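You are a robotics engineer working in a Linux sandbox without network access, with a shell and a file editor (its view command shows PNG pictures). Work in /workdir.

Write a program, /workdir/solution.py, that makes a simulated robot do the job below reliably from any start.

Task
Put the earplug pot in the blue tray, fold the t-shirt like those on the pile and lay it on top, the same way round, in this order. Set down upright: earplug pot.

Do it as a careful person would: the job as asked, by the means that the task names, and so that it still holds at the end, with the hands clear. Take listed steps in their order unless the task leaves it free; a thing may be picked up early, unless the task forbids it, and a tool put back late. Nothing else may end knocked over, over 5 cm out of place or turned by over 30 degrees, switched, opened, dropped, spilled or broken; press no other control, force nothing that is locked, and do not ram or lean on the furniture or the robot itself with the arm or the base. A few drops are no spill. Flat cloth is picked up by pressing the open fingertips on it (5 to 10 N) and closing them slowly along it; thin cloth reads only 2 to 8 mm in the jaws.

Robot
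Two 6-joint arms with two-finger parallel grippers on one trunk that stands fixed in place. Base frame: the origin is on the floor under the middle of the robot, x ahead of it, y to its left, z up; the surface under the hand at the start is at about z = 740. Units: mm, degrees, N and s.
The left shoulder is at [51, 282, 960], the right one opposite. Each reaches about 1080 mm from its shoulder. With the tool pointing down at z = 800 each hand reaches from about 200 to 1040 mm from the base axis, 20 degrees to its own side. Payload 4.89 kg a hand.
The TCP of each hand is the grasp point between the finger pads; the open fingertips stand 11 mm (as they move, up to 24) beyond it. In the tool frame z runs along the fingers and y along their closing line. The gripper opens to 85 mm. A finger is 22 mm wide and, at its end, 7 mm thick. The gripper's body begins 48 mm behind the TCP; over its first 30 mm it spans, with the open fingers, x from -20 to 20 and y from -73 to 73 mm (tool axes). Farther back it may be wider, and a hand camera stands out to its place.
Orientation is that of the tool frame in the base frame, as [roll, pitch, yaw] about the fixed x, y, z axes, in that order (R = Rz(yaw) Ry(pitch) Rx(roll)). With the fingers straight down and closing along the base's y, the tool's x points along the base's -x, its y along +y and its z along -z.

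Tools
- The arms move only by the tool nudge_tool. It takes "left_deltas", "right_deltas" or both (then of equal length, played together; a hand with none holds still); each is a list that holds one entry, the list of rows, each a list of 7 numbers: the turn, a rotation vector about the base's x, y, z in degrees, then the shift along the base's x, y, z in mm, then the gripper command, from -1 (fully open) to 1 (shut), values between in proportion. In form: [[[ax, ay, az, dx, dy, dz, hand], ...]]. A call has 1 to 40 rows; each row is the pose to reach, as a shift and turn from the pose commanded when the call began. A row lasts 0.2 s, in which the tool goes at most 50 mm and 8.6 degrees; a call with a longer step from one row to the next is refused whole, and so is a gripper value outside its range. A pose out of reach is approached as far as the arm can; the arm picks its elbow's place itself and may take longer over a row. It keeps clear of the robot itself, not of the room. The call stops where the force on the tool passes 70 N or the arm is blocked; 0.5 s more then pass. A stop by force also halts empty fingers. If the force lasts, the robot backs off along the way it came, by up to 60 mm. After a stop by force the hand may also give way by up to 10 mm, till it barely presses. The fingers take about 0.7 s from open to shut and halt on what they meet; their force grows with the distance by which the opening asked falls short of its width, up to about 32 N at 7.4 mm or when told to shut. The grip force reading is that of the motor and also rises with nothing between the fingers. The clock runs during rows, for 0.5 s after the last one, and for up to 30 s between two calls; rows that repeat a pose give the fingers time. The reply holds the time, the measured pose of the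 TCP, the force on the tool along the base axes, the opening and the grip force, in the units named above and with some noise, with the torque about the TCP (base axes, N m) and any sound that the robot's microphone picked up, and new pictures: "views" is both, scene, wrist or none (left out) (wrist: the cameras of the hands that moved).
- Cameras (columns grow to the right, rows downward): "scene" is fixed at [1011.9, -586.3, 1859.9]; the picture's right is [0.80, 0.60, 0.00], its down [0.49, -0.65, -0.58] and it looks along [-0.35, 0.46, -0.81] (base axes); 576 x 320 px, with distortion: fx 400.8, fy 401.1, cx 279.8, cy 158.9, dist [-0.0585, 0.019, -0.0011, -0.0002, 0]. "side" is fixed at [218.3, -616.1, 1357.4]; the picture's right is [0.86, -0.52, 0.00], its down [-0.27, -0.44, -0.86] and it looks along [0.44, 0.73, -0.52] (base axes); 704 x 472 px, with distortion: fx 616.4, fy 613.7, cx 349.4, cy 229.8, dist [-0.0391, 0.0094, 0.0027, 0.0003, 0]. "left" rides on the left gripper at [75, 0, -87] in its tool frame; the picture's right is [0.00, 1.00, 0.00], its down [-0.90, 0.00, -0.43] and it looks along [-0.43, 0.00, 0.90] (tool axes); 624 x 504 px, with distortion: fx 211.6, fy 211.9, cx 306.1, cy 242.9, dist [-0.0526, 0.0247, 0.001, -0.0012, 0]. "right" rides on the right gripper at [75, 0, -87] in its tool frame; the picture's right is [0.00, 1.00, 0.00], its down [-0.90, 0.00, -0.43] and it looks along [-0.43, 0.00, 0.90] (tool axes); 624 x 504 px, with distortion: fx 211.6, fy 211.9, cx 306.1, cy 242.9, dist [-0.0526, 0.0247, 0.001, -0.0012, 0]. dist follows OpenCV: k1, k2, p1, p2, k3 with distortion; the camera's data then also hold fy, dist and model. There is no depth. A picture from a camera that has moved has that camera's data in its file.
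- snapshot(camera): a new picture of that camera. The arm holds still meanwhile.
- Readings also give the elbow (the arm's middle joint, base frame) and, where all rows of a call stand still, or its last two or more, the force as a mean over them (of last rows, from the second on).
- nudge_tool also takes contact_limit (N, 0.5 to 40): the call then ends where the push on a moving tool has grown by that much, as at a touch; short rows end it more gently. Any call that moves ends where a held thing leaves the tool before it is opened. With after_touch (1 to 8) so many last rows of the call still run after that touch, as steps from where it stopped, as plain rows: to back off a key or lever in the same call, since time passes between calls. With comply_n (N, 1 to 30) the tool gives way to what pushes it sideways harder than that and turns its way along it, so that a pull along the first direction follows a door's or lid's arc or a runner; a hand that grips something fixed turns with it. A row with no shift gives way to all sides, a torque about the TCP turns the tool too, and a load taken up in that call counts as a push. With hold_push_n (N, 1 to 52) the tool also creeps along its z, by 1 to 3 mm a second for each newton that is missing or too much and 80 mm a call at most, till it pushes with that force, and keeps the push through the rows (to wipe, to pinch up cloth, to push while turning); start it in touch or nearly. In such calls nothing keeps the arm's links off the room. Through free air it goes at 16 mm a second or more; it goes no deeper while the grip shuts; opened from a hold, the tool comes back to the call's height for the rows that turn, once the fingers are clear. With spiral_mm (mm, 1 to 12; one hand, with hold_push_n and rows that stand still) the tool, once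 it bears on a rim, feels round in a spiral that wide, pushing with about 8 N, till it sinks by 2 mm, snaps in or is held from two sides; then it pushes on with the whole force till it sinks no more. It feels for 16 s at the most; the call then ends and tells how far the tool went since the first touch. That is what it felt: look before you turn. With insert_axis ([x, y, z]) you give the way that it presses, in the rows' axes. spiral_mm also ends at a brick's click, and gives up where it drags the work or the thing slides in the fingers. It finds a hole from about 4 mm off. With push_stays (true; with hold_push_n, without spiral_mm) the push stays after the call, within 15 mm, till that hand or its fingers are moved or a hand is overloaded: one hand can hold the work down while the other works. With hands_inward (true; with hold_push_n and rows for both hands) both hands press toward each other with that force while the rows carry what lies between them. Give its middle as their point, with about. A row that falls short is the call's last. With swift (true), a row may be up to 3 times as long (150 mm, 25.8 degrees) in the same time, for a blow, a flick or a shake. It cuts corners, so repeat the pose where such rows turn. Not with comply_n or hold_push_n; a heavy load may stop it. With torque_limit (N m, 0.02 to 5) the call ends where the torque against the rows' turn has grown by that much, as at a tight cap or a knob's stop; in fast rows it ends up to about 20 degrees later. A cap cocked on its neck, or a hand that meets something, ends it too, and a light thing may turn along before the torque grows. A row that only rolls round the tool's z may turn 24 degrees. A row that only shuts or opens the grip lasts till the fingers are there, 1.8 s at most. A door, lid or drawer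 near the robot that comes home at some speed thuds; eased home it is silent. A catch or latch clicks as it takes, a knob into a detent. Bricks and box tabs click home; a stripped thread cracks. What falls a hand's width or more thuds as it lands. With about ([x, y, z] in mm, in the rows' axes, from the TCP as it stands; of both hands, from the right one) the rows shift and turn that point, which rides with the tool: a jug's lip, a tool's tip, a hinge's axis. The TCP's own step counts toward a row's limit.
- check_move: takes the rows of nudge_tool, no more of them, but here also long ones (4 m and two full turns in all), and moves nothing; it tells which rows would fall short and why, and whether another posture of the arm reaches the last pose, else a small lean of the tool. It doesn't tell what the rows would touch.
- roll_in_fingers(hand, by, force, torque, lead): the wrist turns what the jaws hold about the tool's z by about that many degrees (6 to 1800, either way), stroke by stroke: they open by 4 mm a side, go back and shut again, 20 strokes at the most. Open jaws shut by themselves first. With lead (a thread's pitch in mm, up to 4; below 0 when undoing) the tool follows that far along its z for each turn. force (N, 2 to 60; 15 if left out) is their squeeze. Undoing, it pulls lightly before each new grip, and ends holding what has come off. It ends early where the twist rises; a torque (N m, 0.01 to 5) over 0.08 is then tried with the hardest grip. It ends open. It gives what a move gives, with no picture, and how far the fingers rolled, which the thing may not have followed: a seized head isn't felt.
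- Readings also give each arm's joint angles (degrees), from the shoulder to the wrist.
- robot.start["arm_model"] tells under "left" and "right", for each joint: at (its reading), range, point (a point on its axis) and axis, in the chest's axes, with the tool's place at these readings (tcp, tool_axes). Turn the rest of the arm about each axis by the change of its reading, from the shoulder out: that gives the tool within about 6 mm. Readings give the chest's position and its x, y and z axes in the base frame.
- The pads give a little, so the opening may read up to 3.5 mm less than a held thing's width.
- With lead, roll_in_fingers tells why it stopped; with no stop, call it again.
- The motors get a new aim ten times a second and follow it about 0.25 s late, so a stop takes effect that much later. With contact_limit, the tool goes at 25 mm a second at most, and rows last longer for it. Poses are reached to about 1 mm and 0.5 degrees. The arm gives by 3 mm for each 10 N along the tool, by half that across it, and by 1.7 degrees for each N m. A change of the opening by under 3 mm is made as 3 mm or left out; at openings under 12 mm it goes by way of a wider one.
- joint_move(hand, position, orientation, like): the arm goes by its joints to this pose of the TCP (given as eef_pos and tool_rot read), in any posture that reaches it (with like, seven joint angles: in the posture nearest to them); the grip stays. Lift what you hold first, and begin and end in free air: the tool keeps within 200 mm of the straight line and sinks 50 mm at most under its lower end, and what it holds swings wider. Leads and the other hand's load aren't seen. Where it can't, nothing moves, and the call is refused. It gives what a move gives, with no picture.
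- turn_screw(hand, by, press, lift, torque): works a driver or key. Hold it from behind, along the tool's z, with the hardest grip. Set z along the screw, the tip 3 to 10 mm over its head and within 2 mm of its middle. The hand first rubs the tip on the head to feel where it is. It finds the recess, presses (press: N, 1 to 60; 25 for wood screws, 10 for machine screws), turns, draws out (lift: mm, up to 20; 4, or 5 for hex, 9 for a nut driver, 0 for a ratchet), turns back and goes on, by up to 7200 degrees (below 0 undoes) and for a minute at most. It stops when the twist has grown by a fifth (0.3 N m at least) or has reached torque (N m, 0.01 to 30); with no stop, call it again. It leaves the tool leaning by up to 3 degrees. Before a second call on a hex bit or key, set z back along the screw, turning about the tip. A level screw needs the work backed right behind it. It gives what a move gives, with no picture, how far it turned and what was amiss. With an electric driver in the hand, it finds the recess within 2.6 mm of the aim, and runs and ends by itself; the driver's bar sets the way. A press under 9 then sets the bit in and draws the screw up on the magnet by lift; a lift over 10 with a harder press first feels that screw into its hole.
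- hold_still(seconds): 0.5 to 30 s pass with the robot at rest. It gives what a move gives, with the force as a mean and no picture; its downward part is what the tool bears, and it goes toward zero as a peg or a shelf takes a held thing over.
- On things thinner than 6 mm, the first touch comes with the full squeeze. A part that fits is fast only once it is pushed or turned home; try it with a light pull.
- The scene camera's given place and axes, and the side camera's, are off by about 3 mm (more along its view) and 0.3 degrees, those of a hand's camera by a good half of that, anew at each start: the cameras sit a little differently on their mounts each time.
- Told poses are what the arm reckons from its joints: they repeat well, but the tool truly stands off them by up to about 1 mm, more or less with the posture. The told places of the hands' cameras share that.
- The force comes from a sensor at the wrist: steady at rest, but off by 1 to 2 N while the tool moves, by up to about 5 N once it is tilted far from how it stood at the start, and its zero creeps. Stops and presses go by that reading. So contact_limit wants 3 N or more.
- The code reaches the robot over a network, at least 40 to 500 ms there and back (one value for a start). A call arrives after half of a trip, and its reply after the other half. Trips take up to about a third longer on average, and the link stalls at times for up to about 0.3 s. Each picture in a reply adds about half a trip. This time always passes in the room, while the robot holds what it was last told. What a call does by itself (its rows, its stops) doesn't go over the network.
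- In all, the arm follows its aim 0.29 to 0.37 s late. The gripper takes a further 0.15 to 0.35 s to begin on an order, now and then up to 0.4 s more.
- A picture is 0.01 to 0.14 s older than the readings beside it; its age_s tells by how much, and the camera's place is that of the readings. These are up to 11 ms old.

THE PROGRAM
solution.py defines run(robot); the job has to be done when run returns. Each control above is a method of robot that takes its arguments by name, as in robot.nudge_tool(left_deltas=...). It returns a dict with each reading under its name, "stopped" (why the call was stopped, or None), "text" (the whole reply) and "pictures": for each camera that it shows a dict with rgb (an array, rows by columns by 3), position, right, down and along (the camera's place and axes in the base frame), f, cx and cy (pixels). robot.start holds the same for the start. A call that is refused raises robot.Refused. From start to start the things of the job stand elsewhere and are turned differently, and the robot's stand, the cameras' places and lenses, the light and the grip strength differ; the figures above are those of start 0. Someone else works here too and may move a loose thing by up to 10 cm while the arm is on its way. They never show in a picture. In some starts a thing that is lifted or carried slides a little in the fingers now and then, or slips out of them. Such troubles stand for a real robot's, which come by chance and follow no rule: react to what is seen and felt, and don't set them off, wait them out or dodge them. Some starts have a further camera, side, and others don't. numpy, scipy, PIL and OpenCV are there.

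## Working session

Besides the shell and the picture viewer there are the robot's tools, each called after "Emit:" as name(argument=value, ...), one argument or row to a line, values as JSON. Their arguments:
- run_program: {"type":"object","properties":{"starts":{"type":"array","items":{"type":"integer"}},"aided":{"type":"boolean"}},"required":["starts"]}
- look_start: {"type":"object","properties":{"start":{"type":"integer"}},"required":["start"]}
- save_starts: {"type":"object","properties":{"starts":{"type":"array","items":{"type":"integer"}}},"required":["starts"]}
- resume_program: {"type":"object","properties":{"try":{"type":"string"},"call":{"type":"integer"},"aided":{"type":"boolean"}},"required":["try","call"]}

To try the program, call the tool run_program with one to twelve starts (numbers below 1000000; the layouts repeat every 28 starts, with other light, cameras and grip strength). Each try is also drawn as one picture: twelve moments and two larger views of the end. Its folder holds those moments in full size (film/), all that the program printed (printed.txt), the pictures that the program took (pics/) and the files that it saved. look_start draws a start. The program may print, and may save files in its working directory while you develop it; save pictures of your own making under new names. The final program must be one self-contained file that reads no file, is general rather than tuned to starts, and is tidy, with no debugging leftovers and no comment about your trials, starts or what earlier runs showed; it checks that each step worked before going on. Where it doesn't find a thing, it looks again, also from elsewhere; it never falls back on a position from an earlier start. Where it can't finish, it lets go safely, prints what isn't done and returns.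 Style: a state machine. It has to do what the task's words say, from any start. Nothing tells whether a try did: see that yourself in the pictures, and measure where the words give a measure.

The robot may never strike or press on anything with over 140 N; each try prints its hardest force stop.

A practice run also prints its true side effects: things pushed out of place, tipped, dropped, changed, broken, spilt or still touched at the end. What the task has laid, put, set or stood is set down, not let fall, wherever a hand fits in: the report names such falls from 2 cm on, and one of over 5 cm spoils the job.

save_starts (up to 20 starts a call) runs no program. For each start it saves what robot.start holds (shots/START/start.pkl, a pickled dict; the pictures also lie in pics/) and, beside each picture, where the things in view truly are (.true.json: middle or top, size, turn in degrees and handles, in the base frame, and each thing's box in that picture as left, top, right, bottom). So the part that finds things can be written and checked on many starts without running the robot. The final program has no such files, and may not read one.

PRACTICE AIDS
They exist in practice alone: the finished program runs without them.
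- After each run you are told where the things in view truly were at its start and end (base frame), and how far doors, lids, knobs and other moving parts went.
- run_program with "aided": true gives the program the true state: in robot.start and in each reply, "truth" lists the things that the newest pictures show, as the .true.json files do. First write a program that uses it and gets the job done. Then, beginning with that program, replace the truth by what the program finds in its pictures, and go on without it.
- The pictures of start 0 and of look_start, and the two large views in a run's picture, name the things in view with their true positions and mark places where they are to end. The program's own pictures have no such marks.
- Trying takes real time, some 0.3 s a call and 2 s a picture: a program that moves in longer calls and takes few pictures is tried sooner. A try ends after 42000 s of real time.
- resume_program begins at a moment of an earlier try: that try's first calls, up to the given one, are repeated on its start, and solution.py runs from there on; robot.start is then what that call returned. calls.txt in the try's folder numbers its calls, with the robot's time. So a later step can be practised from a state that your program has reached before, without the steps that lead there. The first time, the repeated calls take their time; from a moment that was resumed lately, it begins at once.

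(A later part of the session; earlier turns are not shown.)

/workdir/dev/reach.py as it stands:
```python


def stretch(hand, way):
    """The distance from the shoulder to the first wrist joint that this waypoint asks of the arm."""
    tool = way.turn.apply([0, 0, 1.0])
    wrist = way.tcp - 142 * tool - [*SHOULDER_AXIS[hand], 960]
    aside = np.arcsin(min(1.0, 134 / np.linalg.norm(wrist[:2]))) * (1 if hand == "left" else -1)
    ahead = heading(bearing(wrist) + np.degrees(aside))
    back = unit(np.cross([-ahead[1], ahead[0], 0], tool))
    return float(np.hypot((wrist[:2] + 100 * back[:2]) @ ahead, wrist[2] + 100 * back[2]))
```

```bash
cd /workdir; ls -la . dev runs; cat dev/build.sh; cat dev/job.py
```

```text
.:
total 68
drwxr-xr-x  7 agent agent  4096 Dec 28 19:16 .
drwxr-xr-x 22 root  root   4096 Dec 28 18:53 ..
drwxr-xr-x  2 agent agent  4096 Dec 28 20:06 dev
drwxr-xr-x  2 agent agent  4096 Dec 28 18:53 pics
drwxr-xr-x  7 agent agent  4096 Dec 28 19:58 runs
drwxr-xr-x 16 agent agent  4096 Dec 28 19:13 shots
-rw-r--r--  1 agent agent 38852 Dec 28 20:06 solution.py
drwxr-xr-x  3 agent agent  4096 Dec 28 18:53 start0

dev:
total 10152
drwxr-xr-x 2 agent agent    4096 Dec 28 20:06 .
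drwxr-xr-x 7 agent agent    4096 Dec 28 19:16 ..
-rw-r--r-- 1 agent agent   17928 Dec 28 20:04 all.py
-rw-r--r-- 1 agent agent      90 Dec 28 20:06 build.sh
-rw-r--r-- 1 agent agent    1257 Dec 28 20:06 dbg.py
-rw-r--r-- 1 agent agent    1486 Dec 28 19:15 e1.py
-rw-r--r-- 1 agent agent    4137 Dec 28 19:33 e2.py
-rw-r--r-- 1 agent agent    2417 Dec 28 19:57 e3.py
-rw-r--r-- 1 agent agent    1953 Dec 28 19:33 fake.py
-rw-r--r-- 1 agent agent    1964 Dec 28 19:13 geo.py
-rw-r--r-- 1 agent agent   19228 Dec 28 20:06 job.py
-rw-r--r-- 1 agent agent    2879 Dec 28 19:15 lib0.py
-rw-r--r-- 1 agent agent    5304 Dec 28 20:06 log.txt
-rw-r--r-- 1 agent agent 3862219 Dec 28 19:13 m1.png
-rw-r--r-- 1 agent agent 2785271 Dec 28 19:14 m2.png
-rw-r--r-- 1 agent agent     666 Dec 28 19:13 mont.py
-rw-r--r-- 1 agent agent    4155 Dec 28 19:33 mot.py
-rw-r--r-- 1 agent agent 1111247 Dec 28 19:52 o.png
-rw-r--r-- 1 agent agent 2490981 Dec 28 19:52 o2.png
-rw-r--r-- 1 agent agent     532 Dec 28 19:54 reach.py
-rw-r--r-- 1 agent agent    3285 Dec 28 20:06 sim.py
-rw-r--r-- 1 agent agent     796 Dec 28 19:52 top.py
-rw-r--r-- 1 agent agent     439 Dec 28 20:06 var.py
-rw-r--r-- 1 agent agent    7366 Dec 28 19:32 vis.py
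-rw-r--r-- 1 agent agent    5875 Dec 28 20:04 vis2.py

runs:
total 28
drwxr-xr-x 7 agent agent 4096 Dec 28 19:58 .
drwxr-xr-x 7 agent agent 4096 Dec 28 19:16 ..
drwxr-xr-x 4 agent agent 4096 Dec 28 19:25 002_start0
drwxr-xr-x 4 agent agent 4096 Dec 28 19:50 003_start0
drwxr-xr-x 4 agent agent 4096 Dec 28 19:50 003_start13
drwxr-xr-x 4 agent agent 4096 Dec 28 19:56 004_start0
drwxr-xr-x 4 agent agent 4096 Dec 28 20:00 005_start0
cd /workdir/dev; cat vis.py vis2.py mot.py reach.py dbg.py var.py job.py > ../solution.py


NEAREST, FARTHEST = 178.0, 792.0


def in_reach(hand, way):
    return NEAREST < stretch(hand, way) < FARTHEST


def reaching(hand, xy, z, yaw, lean, width):
    """The waypoint with the lean nearest to the wanted one that the arm reaches."""
    radial = unit(np.asarray(xy) - SHOULDER_AXIS[hand])
    wanted = Way(xy, z, attitude(yaw, lean), width)
    sign = 1 if stretch(hand, wanted) > (NEAREST + FARTHEST) / 2 else -1
    for more in np.arange(0, 60, 1.5):
        leaning = lean + sign * more * radial
        way = Way(xy, z, attitude(yaw, leaning), width)
        if in_reach(hand, way) or (more > 0 and np.linalg.norm(leaning) > 48):
            break
    return way


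def closing_yaw(outward, near):
    """The yaw nearest to near at which the jaws close along the bearing outward."""
    return near + wrap(outward + 90 - near, 180)


def gap(points, outline):
    """The least distance of any of the points from a patch, below 0 inside it."""
    ring = outline.astype(np.float32)
    return -max(cv2.pointPolygonTest(ring, (float(x), float(y)), True) for x, y in np.reshape(points, (-1, 2)))


def square(frame, length, width):
    return frame.world(np.array([[1, 1], [-1, 1], [-1, -1], [1, -1]]) * [length / 2, width / 2])


class Job:
    def __init__(self, robot):
        self.arms = Arms(robot)
        self.var = variant(robot)

    # ------------------------------------------------------------ looking
    def eye_over(self, hand, xy, height):
        return reaching(hand, np.asarray(xy) + [75, 0], TABLE_Z + height - 87 - TIP, 0, np.zeros(2), OPEN)

    def travel(self, goals, **options):
        paths = {}
        for hand, goal in goals.items():
            now = self.arms.now(hand)
            paths[hand] = [now.but(z=max(now.tip[2], TABLE_Z + 100)), goal.but(z=max(goal.tip[2], TABLE_Z + 100)), goal]
        for k in (2, 0):
            if all(np.allclose(p[k].tip, (p[1] if k else self.arms.now(h)).tip) for h, p in paths.items()):
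                paths = {h: p[:k] + p[k + 1:] for h, p in paths.items()}
        return self.arms.move(paths, **options)

    def look(self, xy, height, tag):
        goals = {"left": self.eye_over("left", xy, height), "right": self.eye_over("right", self.pile.origin - [30, 0], 420)}
        self.travel(goals, views="both", tag=tag)
        return self.arms.reply["pictures"]["left"]

    def measure_pile(self):
        pics = self.arms.reply["pictures"]
        for _ in range(2):
            outline = nearest_outline(pics["right"], self.pile_top - 6, self.pile.origin)
            self.pile, length, width = box_of(outline, self.pile.yaw)
            self.pile_top, like = top_level([pics["right"], pics["left"]], self.pile)
        self.pile_size = length, width
        self.pile_edge = square(self.pile, length + 24, width + 24)
        log("pile", self.pile.origin, self.pile.yaw, length, width, self.pile_top, like, collar_scores(pics["right"], self.pile, self.pile_top))

    def survey(self):
        pics = self.arms.reply["pictures"]
        self.pot, tray = spot_pot(list(pics.values())), spot_tray(list(pics.values()))
        self.tray = Frame(tray, 0)
        shirt = max(cloth_outlines(pics["left"], TABLE_Z + 3), key=area)
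        self.pile = Frame(centroid(nearest_outline(pics["right"], TABLE_Z + 55, pics["right"]["position"][:2])), 0)
        self.pile_top = TABLE_Z + 60
        self.eye = np.array([shirt[:, 0].max() - 310, centroid(shirt)[1]])
        self.look(self.eye, 520, "survey")
        self.measure_pile()
        return self.take_pot

    # ------------------------------------------------------------ the pot
    def pot_attitude(self, xy, lean):
        radial = bearing(xy - SHOULDER_AXIS["right"])
        if lean:
            return radial, lean * heading(radial)
        def room(yaw):
            fingers = Frame(xy, yaw).world([(0, -60), (0, 60), (0, 40), (0, -40)])
            return min(gap(fingers, self.pile_edge), gap(fingers, square(self.tray, TRAY_WIDTH, TRAY_WIDTH)), 25) - 0.1 * abs(yaw)
        return max(np.arange(-90, 91, 10.0), key=room), np.zeros(2)

    def take_pot(self):
        arms = self.arms
        far = max(stretch("right", Way(xy, TABLE_Z + 110, attitude(), 0)) for xy in (self.pot, self.tray.origin))
        self.lean = 0.0 if far < FARTHEST - 10 else 15.0
        for _ in range(5):
            turn = attitude(*self.pot_attitude(self.pot, self.lean))
            self.travel({"right": Way(self.pot, TABLE_Z + POT_HEIGHT + 30, turn, 66)}, views="wrist", tag="over pot")
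            pic = arms.reply["pictures"]["right"]
            lids = find_lids(pic, TABLE_Z + POT_HEIGHT - 2)
            seen = min(lids, key=lambda lid: np.linalg.norm(lid - self.pot))
            log("lid", seen, self.pot, truth(arms, "earplug pot"))
            moved, self.pot = np.linalg.norm(seen - self.pot), seen
            if moved < 10:
                break
        grip = Way(self.pot - turn.apply([0, 0, 1.0])[:2] * -18, TABLE_Z + 17, turn, 66)
        arms.move({"right": [grip.but(shift=-48 * turn.apply([0, 0, 1.0]))]}, speed=100, tag="aim")
        arms.move({"right": [grip]}, speed=25, contact_limit=6, tag="round pot")
        arms.move({"right": [grip.but(width=POT_WIDTH - 6)] * 3}, grip_speed=60, tag="grip")
        self.grip_z = arms.now("right").tip[2]
        return self.place_pot

    def place_pot(self):
        arms = self.arms
        now = arms.now("right")
        line = np.linspace(self.pot, self.tray.origin, 12)
        lift = TRAY_HEIGHT + 14 if gap(line, self.pile_edge) > 60 else self.pile_top - TABLE_Z + 14
        path = [now.but(z=self.grip_z + lift)]
        for _ in range(4):
            radial = bearing(self.tray.origin - SHOULDER_AXIS["right"])
            turn = attitude(radial, self.lean * heading(radial)) if self.lean else attitude(0)
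            over = Way(self.tray.origin + turn.apply([0, 0, 1.0])[:2] * 18, self.grip_z + lift, turn, now.width)
            arms.move({"right": path + [over]}, speed=150, views="both", tag="over tray")
            path = []
            seen = fit_tray([arms.reply["pictures"]["right"]], self.tray.origin)
            log("tray", seen and seen.origin, truth(arms, "tray"), truth(arms, "earplug pot"))
            seen = seen or fit_tray(list(arms.reply["pictures"].values()), self.tray.origin)
            moved, self.tray = np.linalg.norm(seen.origin - self.tray.origin), seen
            if moved < 12:
                break
        over = over.but(xy=self.tray.origin + turn.apply([0, 0, 1.0])[:2] * 18)
        arms.move({"right": [over, over.but(z=self.grip_z + TRAY_HEIGHT + 8)]}, speed=100, tag="aim")
        arms.move({"right": [over.but(z=self.grip_z + TRAY_FLOOR - 6)]}, speed=25, contact_limit=4, tag="set")
        now = arms.now("right").but(width=POT_WIDTH + 12)
        arms.move({"right": [now, now, now, now, now.but(shift=-70 * turn.apply([0, 0, 1.0]))]}, speed=120, grip_speed=50, views="wrist", tag="let go")
        log("after", find_lids(arms.reply["pictures"]["right"], TABLE_Z + TRAY_FLOOR + POT_HEIGHT - 2), truth(arms, "earplug pot"))
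        return self.look_shirt

    # ------------------------------------------------------------ the cloth
    def pinch(self, grips, opening, top):
        """grips: hand -> (place of the inner pad, bearing of the outer one from it, attitude)"""
        arms, paths = self.arms, {}
        for hand, (xy, outward, turn) in grips.items():
            way, now = Way(xy + heading(outward) * opening / 2, top + 3, turn, opening), arms.now(hand)
            paths[hand] = [way.but(z=TABLE_Z + 95), way]
        arms.move(paths, tag="above")
        for hand, (xy, outward, turn) in grips.items():
            way = arms.now(hand)
            shut = way.but(shift=[*(-heading(outward) * (opening / 2 - 2)), 0], width=0)
            paths[hand] = [way] * 4 + [shut] * 2
        arms.move(paths, grip_speed=24, hold_push_n=6, views="wrist", tag="pinch")

    def release(self, width, away):
        paths = {}
        for hand in HANDS:
            way = self.arms.now(hand).but(width=width)
            paths[hand] = [way, way, way.but(shift=[*away, 4]), way.but(shift=[*away, 45])]
        self.arms.move(paths, speed=110, grip_speed=70, tag="release")

    def look_shirt(self):
        pic = self.look(self.eye, 520, "look shirt")
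        self.shirt = FlatShirt(nearest_outline(pic, TABLE_Z + 2.5, self.eye))
        s = self.shirt
        self.bench_from = s.frame.origin[0] - 10
        log("shirt", s.frame.origin, s.frame.yaw, s.half_width, s.length, s.cuffs, s.asymmetry, truth(self.arms, "small t-shirt"))
        return self.fold_right

    def side_spots(self, side):
        shirt, inset = self.shirt, 26
        upper, lower = shirt.cuffs[side]
        along = unit(upper - lower)
        normal = np.array([-along[1], along[0]]) * side
        return {"left": (upper + (lower - upper) * 0.35 - normal * inset, bearing(normal)),
                "right": (np.array([20, side * (shirt.half_width - inset)]), 90 * side)}

    def pulled(self):
        """Where to pull the shirt to, by its right side, so that the hands reach its left side and hem."""
        shirt, best = self.shirt, None
        flank = shirt.shape[shirt.shape[:, 1] < -shirt.half_width + 8][::6]
        for pull in np.arange(0, 181, 10.0):
            for turn in np.arange(0, 14.1, 2.0):
                if np.radians(turn) * 340 > pull:
                    continue
                frame = shirt.frame.moved((0, 0), 0)
                pivot = frame.world((20, -shirt.half_width - pull))
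                frame = Frame(pivot, frame.yaw + turn).moved((-20, shirt.half_width))
                corner = stretch("right", Way(frame.world((20, shirt.half_width - 9)), TABLE_Z, attitude(), 0))
                hem = stretch("left", Way(frame.world((9, 82)), TABLE_Z, attitude(), 0))
                edge = frame.world(flank + [0, 22])
                room = min(gap(edge, self.pile_edge), gap(edge, square(self.tray, TRAY_WIDTH, TRAY_WIDTH)))
                cost = pull + 6 * turn + 8 * max(0, corner - 770) + 3 * max(0, 195 - hem) + 10 * max(0, 30 - room)
                if best is None or cost < best[0]:
                    best = cost, frame, (pull, turn, corner, hem, room)
        log("pull", best[2])
        return best[1]

    def fold_side(self, side, lines, target):
        arms, frame = self.arms, self.shirt.frame
        spots = self.side_spots(side)
        yaws = {h: closing_yaw(out, 0) for h, (_, out) in spots.items()}
        self.pinch({h: (frame.world(uv), frame.yaw + out, attitude(frame.yaw + yaws[h])) for h, (uv, out) in spots.items()}, 34, TABLE_Z + 2)
        paths = {h: [] for h in HANDS}
        if np.linalg.norm(target.origin - frame.origin) > 3:
            pull = {h: [arms.now(h).but(z=TABLE_Z + 9), Way(target.world(uv + [0, side * 2]), TABLE_Z + 9, attitude(target.yaw + yaws[h]), 0)] for h, (uv, _) in spots.items()}
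            arms.move(pull, speed=100, tag="pull")
        frame = self.shirt.frame = target
        for hand, (uv, _) in spots.items():
            free = side * uv[1] - lines[hand]
            end = 16 if hand == "right" else 18 if side < 0 else 26
            for share in np.linspace(0, 1, 15)[1:]:
                s = 0.5 * np.cos(np.pi * share) + 0.5 * (1 - 2 * share)
                t = (1 - s) / 2
                z = TABLE_Z + 5 + t * (end - 3) + (0.95 * free - 4) * (1 - abs(s) ** 1.5)
                xy = frame.world((uv[0], side * (lines[hand] + free * s + 6 * t)))
                paths[hand].append(reaching(hand, xy, z, frame.yaw + yaws[hand] * s, frame.axes[1] * side * 30 * t, 0))
        arms.move(paths, views="both", tag="fold")
        self.release(26, (0, 0))
        self.eye = frame.world((190, 0))

    def fold_right(self):
        self.fold_side(-1, {"right": 110, "left": 113}, self.pulled())
        return self.fold_left

    def fold_left(self):
        shirt = self.shirt
        outline = nearest_outline(self.look(self.eye, 520, "look"), TABLE_Z + 2.5, self.eye)
        misfit = shirt.follow(outline, shirt.shape[:, 1] > -60)
        u, v = shirt.frame.local(outline).T
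        edge = (v < -60) & (u > 20) & (u < shirt.length - 60)
        line = fit_line(u[edge], v[edge])
        log("after right", misfit, shirt.frame.origin, shirt.frame.yaw, np.polyval(line, [20, 350]), truth(self.arms, "small t-shirt"))
        self.fold_side(1, {"right": 110, "left": 113}, shirt.frame)
        return self.fold_half

    def fold_half(self):
        arms, shirt = self.arms, self.shirt
        outline = nearest_outline(self.look(self.eye, 520, "look"), TABLE_Z + 6, self.eye)
        middle, length, width = box_of(outline, shirt.frame.yaw)
        u, v = middle.local(outline).T
        hem = {h: np.median(u[(u < 0) & (np.abs(v - side * (width / 2 - 24)) < 10)]) for h, side in zip(HANDS, (1, -1))}
        neck = u.max()
        log("strip", middle.origin, middle.yaw, length, width, hem, neck, truth(arms, "small t-shirt"))
        inset, tilt = 27, self.var.get("hem_tilt", 5)
        spots = {h: np.array([hem[h] + inset, side * (width / 2 - 24)]) for h, side in zip(HANDS, (1, -1))}
        yaws = {"left": middle.yaw - 90, "right": middle.yaw + 90}
        self.pinch({h: (middle.world(uv), middle.yaw + 180, reaching(h, middle.world(uv - [18, 0]), TABLE_Z, yaws[h], middle.axes[0] * tilt, 0).turn) for h, uv in spots.items()}, 36, TABLE_Z + 4)
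        land = neck - 10 - inset
        pull = 0
        while stretch("right", Way(middle.world((land - pull, spots["right"][1])), TABLE_Z + 30, attitude(90, (0, 18)), 0)) > FARTHEST - 10:
            pull += 5
        log("pull", pull)
        if pull:
            arms.move({h: [arms.now(h).but(z=TABLE_Z + 12), reaching(h, middle.world(uv - [pull + 4, 0]), TABLE_Z + 16, yaws[h], middle.axes[0] * tilt, 0)] for h, uv in spots.items()}, speed=110, tag="pull")
        middle = middle.moved((-pull, 0))
        paths = {h: [] for h in HANDS}
        for hand, uv in spots.items():
            free = (land - uv[0]) / 2
            for share in np.linspace(0, 1, 21)[1:]:
                s = 0.5 * np.cos(np.pi * share) + 0.5 * (1 - 2 * share)
                t = (1 - s) / 2
                z = TABLE_Z + 12 + t * 16 + 0.88 * free * (1 - abs(s) ** 1.4)
                lean = middle.axes[0] * (tilt - (tilt + self.var.get("half_roll", 10)) * t) + (middle.axes[1] * 14 * t if hand == "right" else 0)
                paths[hand].append(reaching(hand, middle.world((uv[0] + free * (1 - s), uv[1])), z, yaws[hand], lean, 0))
        arms.move(paths, views="both", tag="half")
        self.release(28, middle.axes[0] * self.var.get("half_wipe", 0))
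        self.pack = middle.moved((neck - 122, 0))
        return self.turn_round

    def look_pack(self, tag):
        pic = self.look(self.pack.origin - [20, 0], 380, tag)
        self.outline = nearest_outline(pic, TABLE_Z + 12, self.pack.origin)
        self.pack, length, width = box_of(self.outline, self.pack.yaw)
        log(tag, self.pack.origin, self.pack.yaw, length, width, area(self.outline) / length / width, truth(self.arms, "small t-shirt"))
        return length, width

    def turn_round(self):
        arms = self.arms
        self.look_pack("pack")
        pack, best = self.pack, None
        for dx in np.arange(-250, 51, 10.0):
            for dy in np.arange(-100, 101, 10.0):
                xy = pack.origin + [dx, dy]
                room = min(gap(xy, self.pile_edge), gap(xy, square(self.tray, TRAY_WIDTH, TRAY_WIDTH)), xy[0] - self.bench_from + 25)
                far = stretch("right", Way(xy + [125, -70], TABLE_Z, attitude(90, (-7, 12)), 0))
                cost = np.hypot(dx, dy) + 10 * max(0, 185 - room) + 8 * max(0, far - 775)
                if best is None or cost < best[0]:
                    best = cost, xy, room, far
        place = best[1]
        log("turn place", best)
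        first = pack.yaw + self.var.get("twist_from", -168)
        first = max(first, -172)
        swing = 180 - pack.yaw
        start = Way(pack.origin, TABLE_Z + 22 - 13, attitude(first), self.var.get("twist_width", OPEN))
        mid = arms.now("left").but(turn=attitude(first / 2), xy=(arms.now("left").tip[:2] + pack.origin) / 2, z=TABLE_Z + 190)
        arms.move({"left": [mid, start.but(z=TABLE_Z + 70), start]}, spin=42, tag="over pack")
        now = arms.now("left")
        path = [now] * 5 + [now.but(xy=now.tip[:2] + (place - pack.origin) * min(1, 2 * k / 24), turn=attitude(first + swing * k / 24)) for k in range(1, 25)]
        arms.move({"left": path}, spin=42, hold_push_n=self.var.get("twist_push", 5), views="both", tag="twist")
        self.pack = Frame(place, pack.yaw + swing)
        return self.lay

    def lay(self):
        arms = self.arms
        length, width = self.look_pack("turned")
        self.measure_pile()
        pack, pile, top = self.pack, self.pile, self.pile_top
        u, v = pack.local(self.outline).T
        inset, spread = self.var.get("lay_inset", 32), self.var.get("spread", 70)
        sides = {"left": -1, "right": 1}
        spots = {h: np.array([np.median(u[(u < 0) & (np.abs(v - s * spread) < 10)]) + inset, s * spread]) for h, s in sides.items()}
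        turned = wrap(pack.yaw - 180)
        yaws = {"left": -90, "right": 90}
        lean = {"left": pack.axes[0] * 7, "right": pack.axes[0] * 7 - pack.axes[1] * 12}
        self.pinch({h: (pack.world(uv), pack.yaw + 180, attitude(turned + yaws[h], lean[h])) for h, uv in spots.items()}, inset + 12, TABLE_Z + 9)
        free = length - inset + 8
        high = top + free + 28
        paths = {h: [] for h in HANDS}
        for hand, uv in spots.items():
            paths[hand] = [reaching(hand, pack.world(uv + [du, 0]), TABLE_Z + z, turned + yaws[hand], lean[hand], 0) for du, z in ((0, 35), (50, 120), (110, free + 20))]
        arms.move(paths, speed=150, views="both", tag="lift")
        far, near = self.pile_size[0] / 2, -length / 2
        def over(hand, u, z, roll):
            return reaching(hand, pile.world((u, -sides[hand] * spread)), z, pile.yaw + yaws[hand], pile.axes[0] * roll, 0)
        for hand in HANDS:
            first, last = arms.now(hand).but(z=high), over(hand, far + 12, high, 0)
            paths[hand] = [first] + [first.towards(last, (1 - np.cos(np.pi * k / 18)) / 2) for k in range(1, 19)] + [last] * 2
        arms.move(paths, views="both", tag="carry")
        end = near + self.var.get("lay_end", 18)
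        for hand in HANDS:
            paths[hand] = [over(hand, far + 10, top + free - 5, 0), over(hand, far + 4, top + free - 20, 0)]
            for t in np.linspace(0, 1, 15)[1:]:
                paths[hand].append(over(hand, far + 4 + (end - far - 4) * t, top + 24 + (free - 44) * (1 - t ** self.var.get("bulge", 1.35)), 25 * t))
        arms.move(paths, speed=120, views="both", tag="lay")
        self.release(36, -pile.axes[0] * self.var.get("lay_wipe", 25))
        self.pack = Frame(pile.origin, pile.yaw)
        return self.check

    def check(self):
        self.look(self.eye, 480, "check")
        log("final", truth(self.arms, "small t-shirt"))
        return None


def run(robot):
    job = Job(robot)
    state = job.survey
    while state:
        log("==", state.__name__)
        state = state()
```

```bash
cd /workdir/dev; cat mot.py reach.py dbg.py var.py
```

```text
HANDS = ("left", "right")
SHOULDER_AXIS = {"left": np.array([60.0, 420.0]), "right": np.array([60.0, -420.0])}
OPEN = 85.0
TIP = 24.0


def attitude(yaw=0.0, lean=(0.0, 0.0)):
    """Fingers down, closing across yaw; lean (degrees, as a level vector) is where they point."""
    upright = Rotation.from_euler("xyz", [180, 0, 180 + yaw], degrees=True)
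    return Rotation.from_rotvec(np.radians([lean[1], -lean[0], 0.0])) * upright


class Way:
    """A waypoint of one hand: the place of the shut fingertips, the attitude and the opening."""

    def __init__(self, xy, z, turn, width):
        self.tip, self.turn, self.width = np.array([xy[0], xy[1], z], float), turn, float(width)

    @property
    def tcp(self):
        return self.tip - self.turn.apply([0, 0, TIP])

    def but(self, xy=None, z=None, turn=None, width=None, shift=(0, 0, 0)):
        way = Way(self.tip if xy is None else xy, self.tip[2] if z is None else z,
                  self.turn if turn is None else turn, self.width if width is None else width)
        way.tip += shift
        return way

    def towards(self, other, share):
        swing = Rotation.from_rotvec((other.turn * self.turn.inv()).as_rotvec() * share)
        tip = self.tip + (other.tip - self.tip) * share
        return Way(tip, tip[2], swing * self.turn, self.width + (other.width - self.width) * share)


class Arms:
    """Both arms, moved through waypoints."""

    def __init__(self, robot):
        self.robot, self.reply = robot, robot.start
        self.asked = {h: (self.width(h) if self.grip(h) < 8 else 0.0) for h in HANDS}

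    def width(self, hand):
        return float(self.reply[hand + "_grip_width"])

    def grip(self, hand):
        return float(self.reply[hand + "_grasp_force"])

    def force(self, hand):
        return np.array(self.reply[hand + "_wrist_force"], float)

    def now(self, hand):
        turn = Rotation.from_euler("xyz", self.reply[hand + "_tool_rot"], degrees=True)
        tip = np.array(self.reply[hand + "_eef_pos"], float) + turn.apply([0, 0, TIP])
        return Way(tip, tip[2], turn, self.asked[hand])

    def steps(self, paths, speed, spin, grip_speed):
        at = {h: self.now(h) for h in paths}
        steps = {h: [] for h in paths}
        for k in range(max(map(len, paths.values()))):
            goal = {h: path[min(k, len(path) - 1)] for h, path in paths.items()}
            seconds = max(max(np.linalg.norm(goal[h].tcp - at[h].tcp) / speed,
                              np.degrees((goal[h].turn * at[h].turn.inv()).magnitude()) / spin,
                              abs(goal[h].width - at[h].width) / grip_speed) for h in paths)
            count = max(1, int(np.ceil(seconds / 0.2 - 0.02)))
            for h in paths:
                steps[h] += [at[h].towards(goal[h], (i + 1) / count) for i in range(count)]
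            at = goal
        return steps

    @staticmethod
    def rows(start, steps):
        return [[[*map(float, np.degrees((s.turn * start.turn.inv()).as_rotvec())), *map(float, s.tcp - start.tcp),
                  float(np.clip(1 - 2 * s.width / OPEN, -1, 1))] for s in steps]]

    def move(self, paths, speed=230.0, spin=40.0, grip_speed=120.0, views=None, tag="", **options):
        """Plays the hands' waypoints together; gives the reason for a stop, or None."""
        steps = self.steps(paths, speed, spin, grip_speed)
        start = {h: self.now(h) for h in paths}
        total = len(steps[next(iter(paths))])
        for first in range(0, total, 40):
            part = {h: s[first:first + 40] for h, s in steps.items()}
            call = {h + "_deltas": self.rows(start[h], part[h]) for h in paths}
            if views and first + 40 >= total:
                call["views"] = views
            self.reply = self.robot.nudge_tool(**call, **options)
            start = {h: part[h][-1] for h in paths}
            self.asked.update({h: start[h].width for h in paths})
            trace(self, tag, start)
            if self.reply["stopped"]:
                break
        return self.reply["stopped"]

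    def picture(self, camera):
        return self.robot.snapshot(camera=camera)["pictures"][camera]


def stretch(hand, way):
    """The distance from the shoulder to the first wrist joint that this waypoint asks of the arm."""
    tool = way.turn.apply([0, 0, 1.0])
    wrist = way.tcp - 142 * tool - [*SHOULDER_AXIS[hand], 960]
    aside = np.arcsin(min(1.0, 134 / np.linalg.norm(wrist[:2]))) * (1 if hand == "left" else -1)
    ahead = heading(bearing(wrist) + np.degrees(aside))
    back = unit(np.cross([-ahead[1], ahead[0], 0], tool))
    return float(np.hypot((wrist[:2] + 100 * back[:2]) @ ahead, wrist[2] + 100 * back[2]))


import time as _time
_T0 = _time.time()
_LOG = open("log.txt", "w")
_N = [0]
def _fmt(a):
    if isinstance(a, (float, np.floating)): return f"{a:.2f}" if abs(a) < 2 else f"{a:.1f}"
    if isinstance(a, np.ndarray): return str(np.round(a, 2 if a.size and np.abs(a).max() < 2 else 1).tolist())
    if isinstance(a, (list, tuple)): return "(" + ", ".join(map(_fmt, a)) + ")"
    if isinstance(a, dict): return "{" + ", ".join(f"{k}: {_fmt(v)}" for k, v in a.items()) + "}"
    return str(a)
def log(*a):
    print(*map(_fmt, a), file=_LOG, flush=True)
def trace(arms, tag, goal):
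    r = arms.reply
    log(f"  t={r['time']:.1f} ({_time.time()-_T0:.0f}) {tag}:", " | ".join(
        f"{h[0]} {np.round(arms.now(h).tip).astype(int).tolist()} d{np.round(arms.now(h).tip - goal[h].tip).astype(int).tolist()} s{stretch(h, goal[h]):.0f} F{r[h + '_wrist_force']} w{arms.width(h)} g{arms.grip(h)}".replace(", ", ",") for h in goal),
        (r["stopped"] or "")[:90], *[l for l in r["text"].split("\n") if any(k in l for k in ("short", "reach", "sound", "clear", "heard"))])
def truth(arms, name):
    return [{k: v for k, v in t.items() if k in ("centre", "top", "top_z", "own_corners", "neck", "tilt")} for t in arms.reply.get("truth", []) if t["name"] == name]


def variant(robot):
    x = round(robot.start["left_eef_pos"][0])
    table = {606: dict(twist_from=-90, half_wipe=20), 543: dict(twist_from=-130, twist_push=8, lay_inset=40, bulge=1.2), 590: dict(twist_push=3, spread=80, lay_wipe=0),
             676: dict(twist_push=10, hem_tilt=0, half_roll=0, lay_inset=26), 581: dict(bulge=1.6)}
    v = next((v for k, v in table.items() if abs(k - x) <= 1), {})
    log("variant", v)
    return v
```

```bash
cd /workdir/dev; cat vis.py vis2.py
```

```text
import cv2
import numpy as np
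from scipy.spatial import cKDTree
from scipy.spatial.transform import Rotation

TABLE_Z = 740.0


def unit(v):
    v = np.asarray(v, float)
    return v / np.linalg.norm(v)


def heading(degrees):
    return np.array([np.cos(np.radians(degrees)), np.sin(np.radians(degrees))])


def bearing(v):
    return float(np.degrees(np.arctan2(v[1], v[0])))


def wrap(degrees, period=360.0):
    return (degrees + period / 2) % period - period / 2


class Frame:
    """A place and direction on the bench: u runs along it, v to its left."""

    def __init__(self, origin, yaw):
        self.origin, self.yaw = np.array(origin[:2], float), float(yaw)
        self.axes = np.array([heading(yaw), heading(yaw + 90)])

    def local(self, xy):
        return (np.asarray(xy, float)[..., :2] - self.origin) @ self.axes.T

    def world(self, uv):
        return self.origin + np.asarray(uv, float) @ self.axes

    def moved(self, uv, turn=0.0):
        return Frame(self.world(uv), self.yaw + turn)


def lens(pic):
    matrix = np.array([[pic["f"], 0, pic["cx"]], [0, pic.get("fy", pic["f"]), pic["cy"]], [0, 0, 1.0]])
    return matrix, np.array(pic.get("dist", np.zeros(5)), float)


def camera_axes(pic):
    return np.array([pic["right"], pic["down"], pic["along"]], float)


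def rays(pic, pixels):
    flat = cv2.undistortPoints(np.asarray(pixels, np.float64).reshape(-1, 1, 2), *lens(pic))[:, 0]
    return np.c_[flat, np.ones(len(flat))] @ camera_axes(pic)


def on_level(pic, pixels, z):
    """Where the pixels' rays meet the level z."""
    d, eye = rays(pic, pixels), np.asarray(pic["position"], float)
    return eye[:2] + d[:, :2] * ((z - eye[2]) / np.minimum(d[:, 2], -0.05))[:, None]


def to_pixels(pic, points):
    seen = (np.asarray(points, float).reshape(-1, 3) - pic["position"]) @ camera_axes(pic).T
    seen[:, 2] = np.maximum(seen[:, 2], 1.0)
    return cv2.projectPoints(seen, np.zeros(3), np.zeros(3), *lens(pic))[0][:, 0]


def area(outline):
    return abs(cv2.contourArea(outline.astype(np.float32)))


def centroid(outline):
    m = cv2.moments(outline.astype(np.float32))
    return np.array([m["m10"], m["m01"]]) / m["m00"]


def resample(outline, step=2.0):
    ring = np.vstack([outline, outline[:1]])
    run = np.r_[0, np.cumsum(np.linalg.norm(np.diff(ring, axis=0), axis=1))]
    at = np.arange(0, run[-1], step)
    return np.c_[np.interp(at, run, ring[:, 0]), np.interp(at, run, ring[:, 1])]


def fit_line(x, y):
    """Robust y = slope * x + offset."""
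    weight = np.ones(len(x))
    for _ in range(8):
        line = np.polyfit(x, y, 1, w=weight)
        weight = 1 / np.sqrt(1 + ((y - np.polyval(line, x)) / 2.0) ** 2)
    return line


def cloth_contours(pic):
    """Pixel contours of the cloth-coloured patches of a picture."""
    rgb = cv2.GaussianBlur(pic["rgb"].astype(np.float32), (0, 0), 0.7)
    excess = rgb[..., 0] - rgb[..., 1]
    ratio = excess / (rgb[..., 0] + rgb[..., 1] + 20)
    core = (ratio > 0.2) & (excess > 30)
    core = cv2.morphologyEx(core.astype(np.uint8), cv2.MORPH_OPEN, np.ones((5, 5), np.uint8))
    if core.sum() < 200:
        return []
    level = 0.25 * np.median(excess[core > 0])
    zoom = dict(dsize=None, fx=2, fy=2, interpolation=cv2.INTER_LINEAR)
    near = cv2.resize(cv2.dilate(core, np.ones((15, 15), np.uint8)), **zoom) > 0
    mask = ((cv2.resize(excess, **zoom) > level) & near).astype(np.uint8)
    mask = cv2.morphologyEx(mask, cv2.MORPH_CLOSE, np.ones((3, 3), np.uint8))
    contours = cv2.findContours(mask, cv2.RETR_EXTERNAL, cv2.CHAIN_APPROX_NONE)[0]
    return [c[:, 0] / 2.0 - 0.25 for c in contours if cv2.contourArea(c) > 2000]


def cloth_outlines(pic, z):
    return [resample(on_level(pic, c, z)) for c in cloth_contours(pic)]


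def nearest_outline(pic, z, xy):
    outlines = [o for o in cloth_outlines(pic, z) if area(o) > 15000]
    return min(outlines, key=lambda o: np.linalg.norm(centroid(o) - xy)) if outlines else None


class FlatShirt:
    """The spread shirt in its own frame, whose origin is the middle of the hem."""

    def __init__(self, outline):
        middle, tree = centroid(outline), cKDTree(outline)

        def asymmetry(yaw):
            frame = Frame(middle, yaw)
            return tree.query(frame.world(frame.local(outline[::6]) * [1, -1]))[0].mean()

        frame = Frame(middle, min(np.arange(0, 180, 3.0), key=asymmetry))
        uv = frame.local(outline)
        if uv[np.abs(uv[:, 1]).argmax(), 0] < 0:
            frame = frame.moved((0, 0), 180)
        for _ in range(2):
            u, v = frame.local(outline).T
            share = (u - u.min()) / np.ptp(u)
            body = (share > 0.08) & (share < 0.45)
            left, right = (fit_line(u[body & side], v[body & side]) for side in (v > 0, v < 0))
            slope, offset = (left + right) / 2
            hem = np.median(u[(share < 0.06) & (np.abs(v) < 0.8 * left[1])])
            frame = frame.moved((hem, offset + slope * hem), np.degrees(np.arctan(slope)))
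        self.frame, self.shape = frame, frame.local(outline)
        self.asymmetry = asymmetry(frame.yaw)
        self.half_width = float(left[1] - right[1]) / 2
        self.length = float(self.shape[:, 0].max())
        self.cuffs = {side: self.cuff(side) for side in (1, -1)}

    def cuff(self, side):
        """The upper and the lower corner of a sleeve's opening."""
        sleeve = self.shape[side * self.shape[:, 1] > self.half_width + 12]
        return sleeve[(sleeve @ [0.2, side]).argmax()], sleeve[(sleeve @ [-1.0, 0.15 * side]).argmax()]

    def follow(self, outline, keep):
        """Moves the frame so that the kept part of the shape lies on the outline; gives the misfit."""
        part, tree = self.shape[keep][::2], cKDTree(outline)
        for scale in (30, 30, 20, 20, 10, 10, 6, 6, 4, 4, 4, 3, 3, 3):
            points = self.frame.world(part)
            gap, index = tree.query(points)
            along = np.roll(outline, -3, 0)[index] - np.roll(outline, 3, 0)[index]
            normal = along[:, ::-1] * [1, -1] / (np.linalg.norm(along, axis=1, keepdims=True) + 1e-9)
            arm = points - self.frame.origin
            rows = np.c_[normal, arm[:, 0] * normal[:, 1] - arm[:, 1] * normal[:, 0]]
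            weight = 1 / (1 + (gap / scale) ** 2)
            error = np.sum((outline[index] - points) * normal, 1)
            step = np.linalg.lstsq(rows * weight[:, None], error * weight, rcond=None)[0]
            self.frame = Frame(self.frame.origin + step[:2], self.frame.yaw + np.degrees(step[2]))
        return float(np.median(gap))


def box_of(outline, yaw):
    """The frame (at the middle, nearest to yaw), length and width of a roughly square patch."""
    frame = Frame(centroid(outline), yaw + wrap(cv2.minAreaRect(outline.astype(np.float32))[2] - yaw, 90))
    for _ in range(2):
        u, v = frame.local(outline).T
        flank = np.abs(u - (u.max() + u.min()) / 2) < 0.36 * np.ptp(u)
        left, right = (fit_line(u[flank & side], v[flank & side]) for side in (v > 0, v < 0))
        slope, offset = (left + right) / 2
        end = np.abs(v) < 0.4 * (left[1] - right[1])
        back, front = np.percentile(u[end & (u < 0)], 25), np.percentile(u[end & (u > 0)], 75)
        frame = frame.moved(((back + front) / 2, offset), np.degrees(np.arctan(slope)))
    return frame, float(front - back), float(left[1] - right[1])


POT_WIDTH, POT_HEIGHT = 34.0, 52.0
TRAY_WIDTH, TRAY_HEIGHT, TRAY_FLOOR = 108.0, 35.0, 4.0


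def patches(mask, least):
    contours = cv2.findContours(mask.astype(np.uint8), cv2.RETR_EXTERNAL, cv2.CHAIN_APPROX_NONE)[0]
    return [c[:, 0].astype(float) for c in contours if cv2.contourArea(c) >= least]


def at_border(pic, contour):
    rows, columns = pic["rgb"].shape[:2]
    return contour.min() < 1.5 or contour[:, 0].max() > columns - 2.5 or contour[:, 1].max() > rows - 2.5


def is_blue(rgb):
    return (rgb[..., 2] > 1.12 * rgb[..., 1] + 3) & (rgb[..., 2] > 1.3 * rgb[..., 0] + 3)


def is_bench(rgb):
    return (rgb[..., 1] > 1.15 * rgb[..., 0] + 5) & (rgb[..., 1] > rgb[..., 2] + 2)


def spot_tray(pics):
    """The rough place on which most pictures show a blue patch of the tray's size."""
    seen = []
    for pic in pics:
        for contour in patches(is_blue(cv2.GaussianBlur(pic["rgb"].astype(np.float32), (0, 0), 0.8)), 100):
            plan = on_level(pic, cv2.convexHull(contour.astype(np.float32))[:, 0], TABLE_Z + TRAY_HEIGHT / 2)
            if 0.4 < area(plan) / TRAY_WIDTH ** 2 < 2.6 and over_bench(centroid(plan)):
                seen.append(centroid(plan))
    return agreed(seen, 45)


def fit_tray(pics, around):
    """The tray's frame, from a square fitted to what shows as tray and as bench; None if none fits."""
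    xy, u, _ = level_grid(Frame(around, 0), 200, 200, 2.5)
    votes = np.zeros(len(xy), np.float32)
    for pic in pics:
        rim, foot = (sample(pic, np.c_[xy, np.full(len(xy), TABLE_Z + z)]) for z in (TRAY_HEIGHT, 3.0))
        votes += 1.0 * (is_blue(rim) & is_blue(foot)) - (is_bench(rim) | is_bench(foot))
    votes = np.sign(votes).reshape(u.shape)
    cells, cell_u, _ = level_grid(Frame((0, 0), 0), 90, 90, 2.5)
    best = (-np.inf, None, None)
    for yaw in np.arange(-45, 45, 5.0):
        off = np.abs(Frame((0, 0), yaw).local(cells)).max(1).reshape(cell_u.shape) - TRAY_WIDTH / 2
        inside = (off <= 0).astype(np.float32)
        score = cv2.filter2D(votes, -1, inside - ((off > 0) & (off < 10)), borderType=cv2.BORDER_CONSTANT)
        if score.max() > best[0]:
            best = score.max(), Frame(xy[score.argmax()], yaw), inside.sum()
    return best[1] if best[0] > 0.5 * best[2] else None


def over_bench(xy):
    return 200 < xy[0] < 1200 and abs(xy[1]) < 900


def agreed(places, within):
    """The mean of the largest group of places that lie together; None unless two do."""
    best = max(([b for b in places if np.linalg.norm(a - b) < within] for a in places), key=len, default=[])
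    return np.mean(best, 0) if len(best) >= 2 else None


def find_lids(pic, z):
    """The middles of the white, round patches that are as wide as the pot's lid on the level z."""
    rgb = cv2.GaussianBlur(pic["rgb"].astype(np.float32), (0, 0), 0.6)
    low, high = rgb.min(2), rgb.max(2)
    level = np.median(low[is_bench(rgb)]) if is_bench(rgb).any() else 80.0
    lids = []
    for gain in (1.55, 1.9, 2.4):
        white = (low > min(gain * level, 225)) & (low > 0.7 * high) & (rgb[..., 0] > 0.88 * rgb[..., 1])
        for contour in patches(white, 25):
            hull = cv2.convexHull(contour.astype(np.float32))[:, 0]
            shape = on_level(pic, hull, z)
            sides = np.sort(cv2.minAreaRect(shape.astype(np.float32))[1]) / POT_WIDTH
            solid = area(contour) / area(hull)
            if 0.75 < sides[0] < 1.3 and sides[1] < 1.55 and solid > 0.8 and not at_border(pic, contour):
                middle = centroid(shape)
                ring = middle + 1.1 * POT_WIDTH * np.array([heading(a) for a in range(0, 360, 20)])
                around = sample(pic, np.c_[ring, np.full(len(ring), z)])
                if np.mean(around[:, 0] > 1.15 * around[:, 1] + 10) < 0.7:
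                    lids.append((abs(np.log(sides)).sum(), middle))
    kept = []
    for _, middle in sorted(lids, key=lambda lid: lid[0]):
        if all(np.linalg.norm(middle - other) > POT_WIDTH for other in kept):
            kept.append(middle)
    return kept


def sample(pic, points):
    """The colours that a picture shows at points of the room."""
    at = to_pixels(pic, points).astype(np.float32).reshape(1, -1, 2)
    return cv2.remap(pic["rgb"], at, None, cv2.INTER_LINEAR)[0].astype(float)


def spot_pot(pics):
    """The place at which most pictures show a lid at the pot's height."""
    return agreed([lid for pic in pics for lid in find_lids(pic, TABLE_Z + POT_HEIGHT - 3)], 18)


def level_grid(frame, half_u, half_v, step):
    u, v = np.meshgrid(np.arange(-half_u, half_u + 0.1, step), np.arange(-half_v, half_v + 0.1, step), indexing="ij")
    return frame.world(np.c_[u.ravel(), v.ravel()]), u, v


def top_level(pics, frame):
    """The height at which two pictures of the cloth round this place match best."""
    def likeness(z):
        xy = level_grid(frame, 72, 72, 4)[0]
        a, b = (sample(pic, np.c_[xy, np.full(len(xy), z)])[:, 1:].sum(1) for pic in pics)
        return np.corrcoef(a, b)[0, 1]

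    coarse = max(np.arange(TABLE_Z + 10, TABLE_Z + 150, 6.0), key=likeness)
    z = max(coarse + np.arange(-4, 4.1, 2.0), key=likeness)
    return float(z), float(likeness(z))


def collar_scores(pic, frame, z):
    """How plainly a neckline shows at each of the four sides of a folded shirt, from the frame's own on."""
    scores = []
    angle = np.radians(np.arange(-60, 61, 6.0))
    for turn in (0, 90, 180, 270):
        side = frame.moved((0, 0), turn)
        u, radius, a = np.meshgrid(np.arange(80, 136, 5.0), np.arange(40, 92, 4.0), angle, indexing="ij")
        xy = side.world(np.c_[(u - radius * np.cos(a)).ravel(), (radius * np.sin(a)).ravel()])
        red = np.log(sample(pic, np.c_[xy, np.full(len(xy), z)])[:, 0] + 10).reshape(u.shape)
        scores.append(np.percentile(red[:, 2:] - red[:, :-2], 25, axis=2).max())
    return np.array(scores)
```

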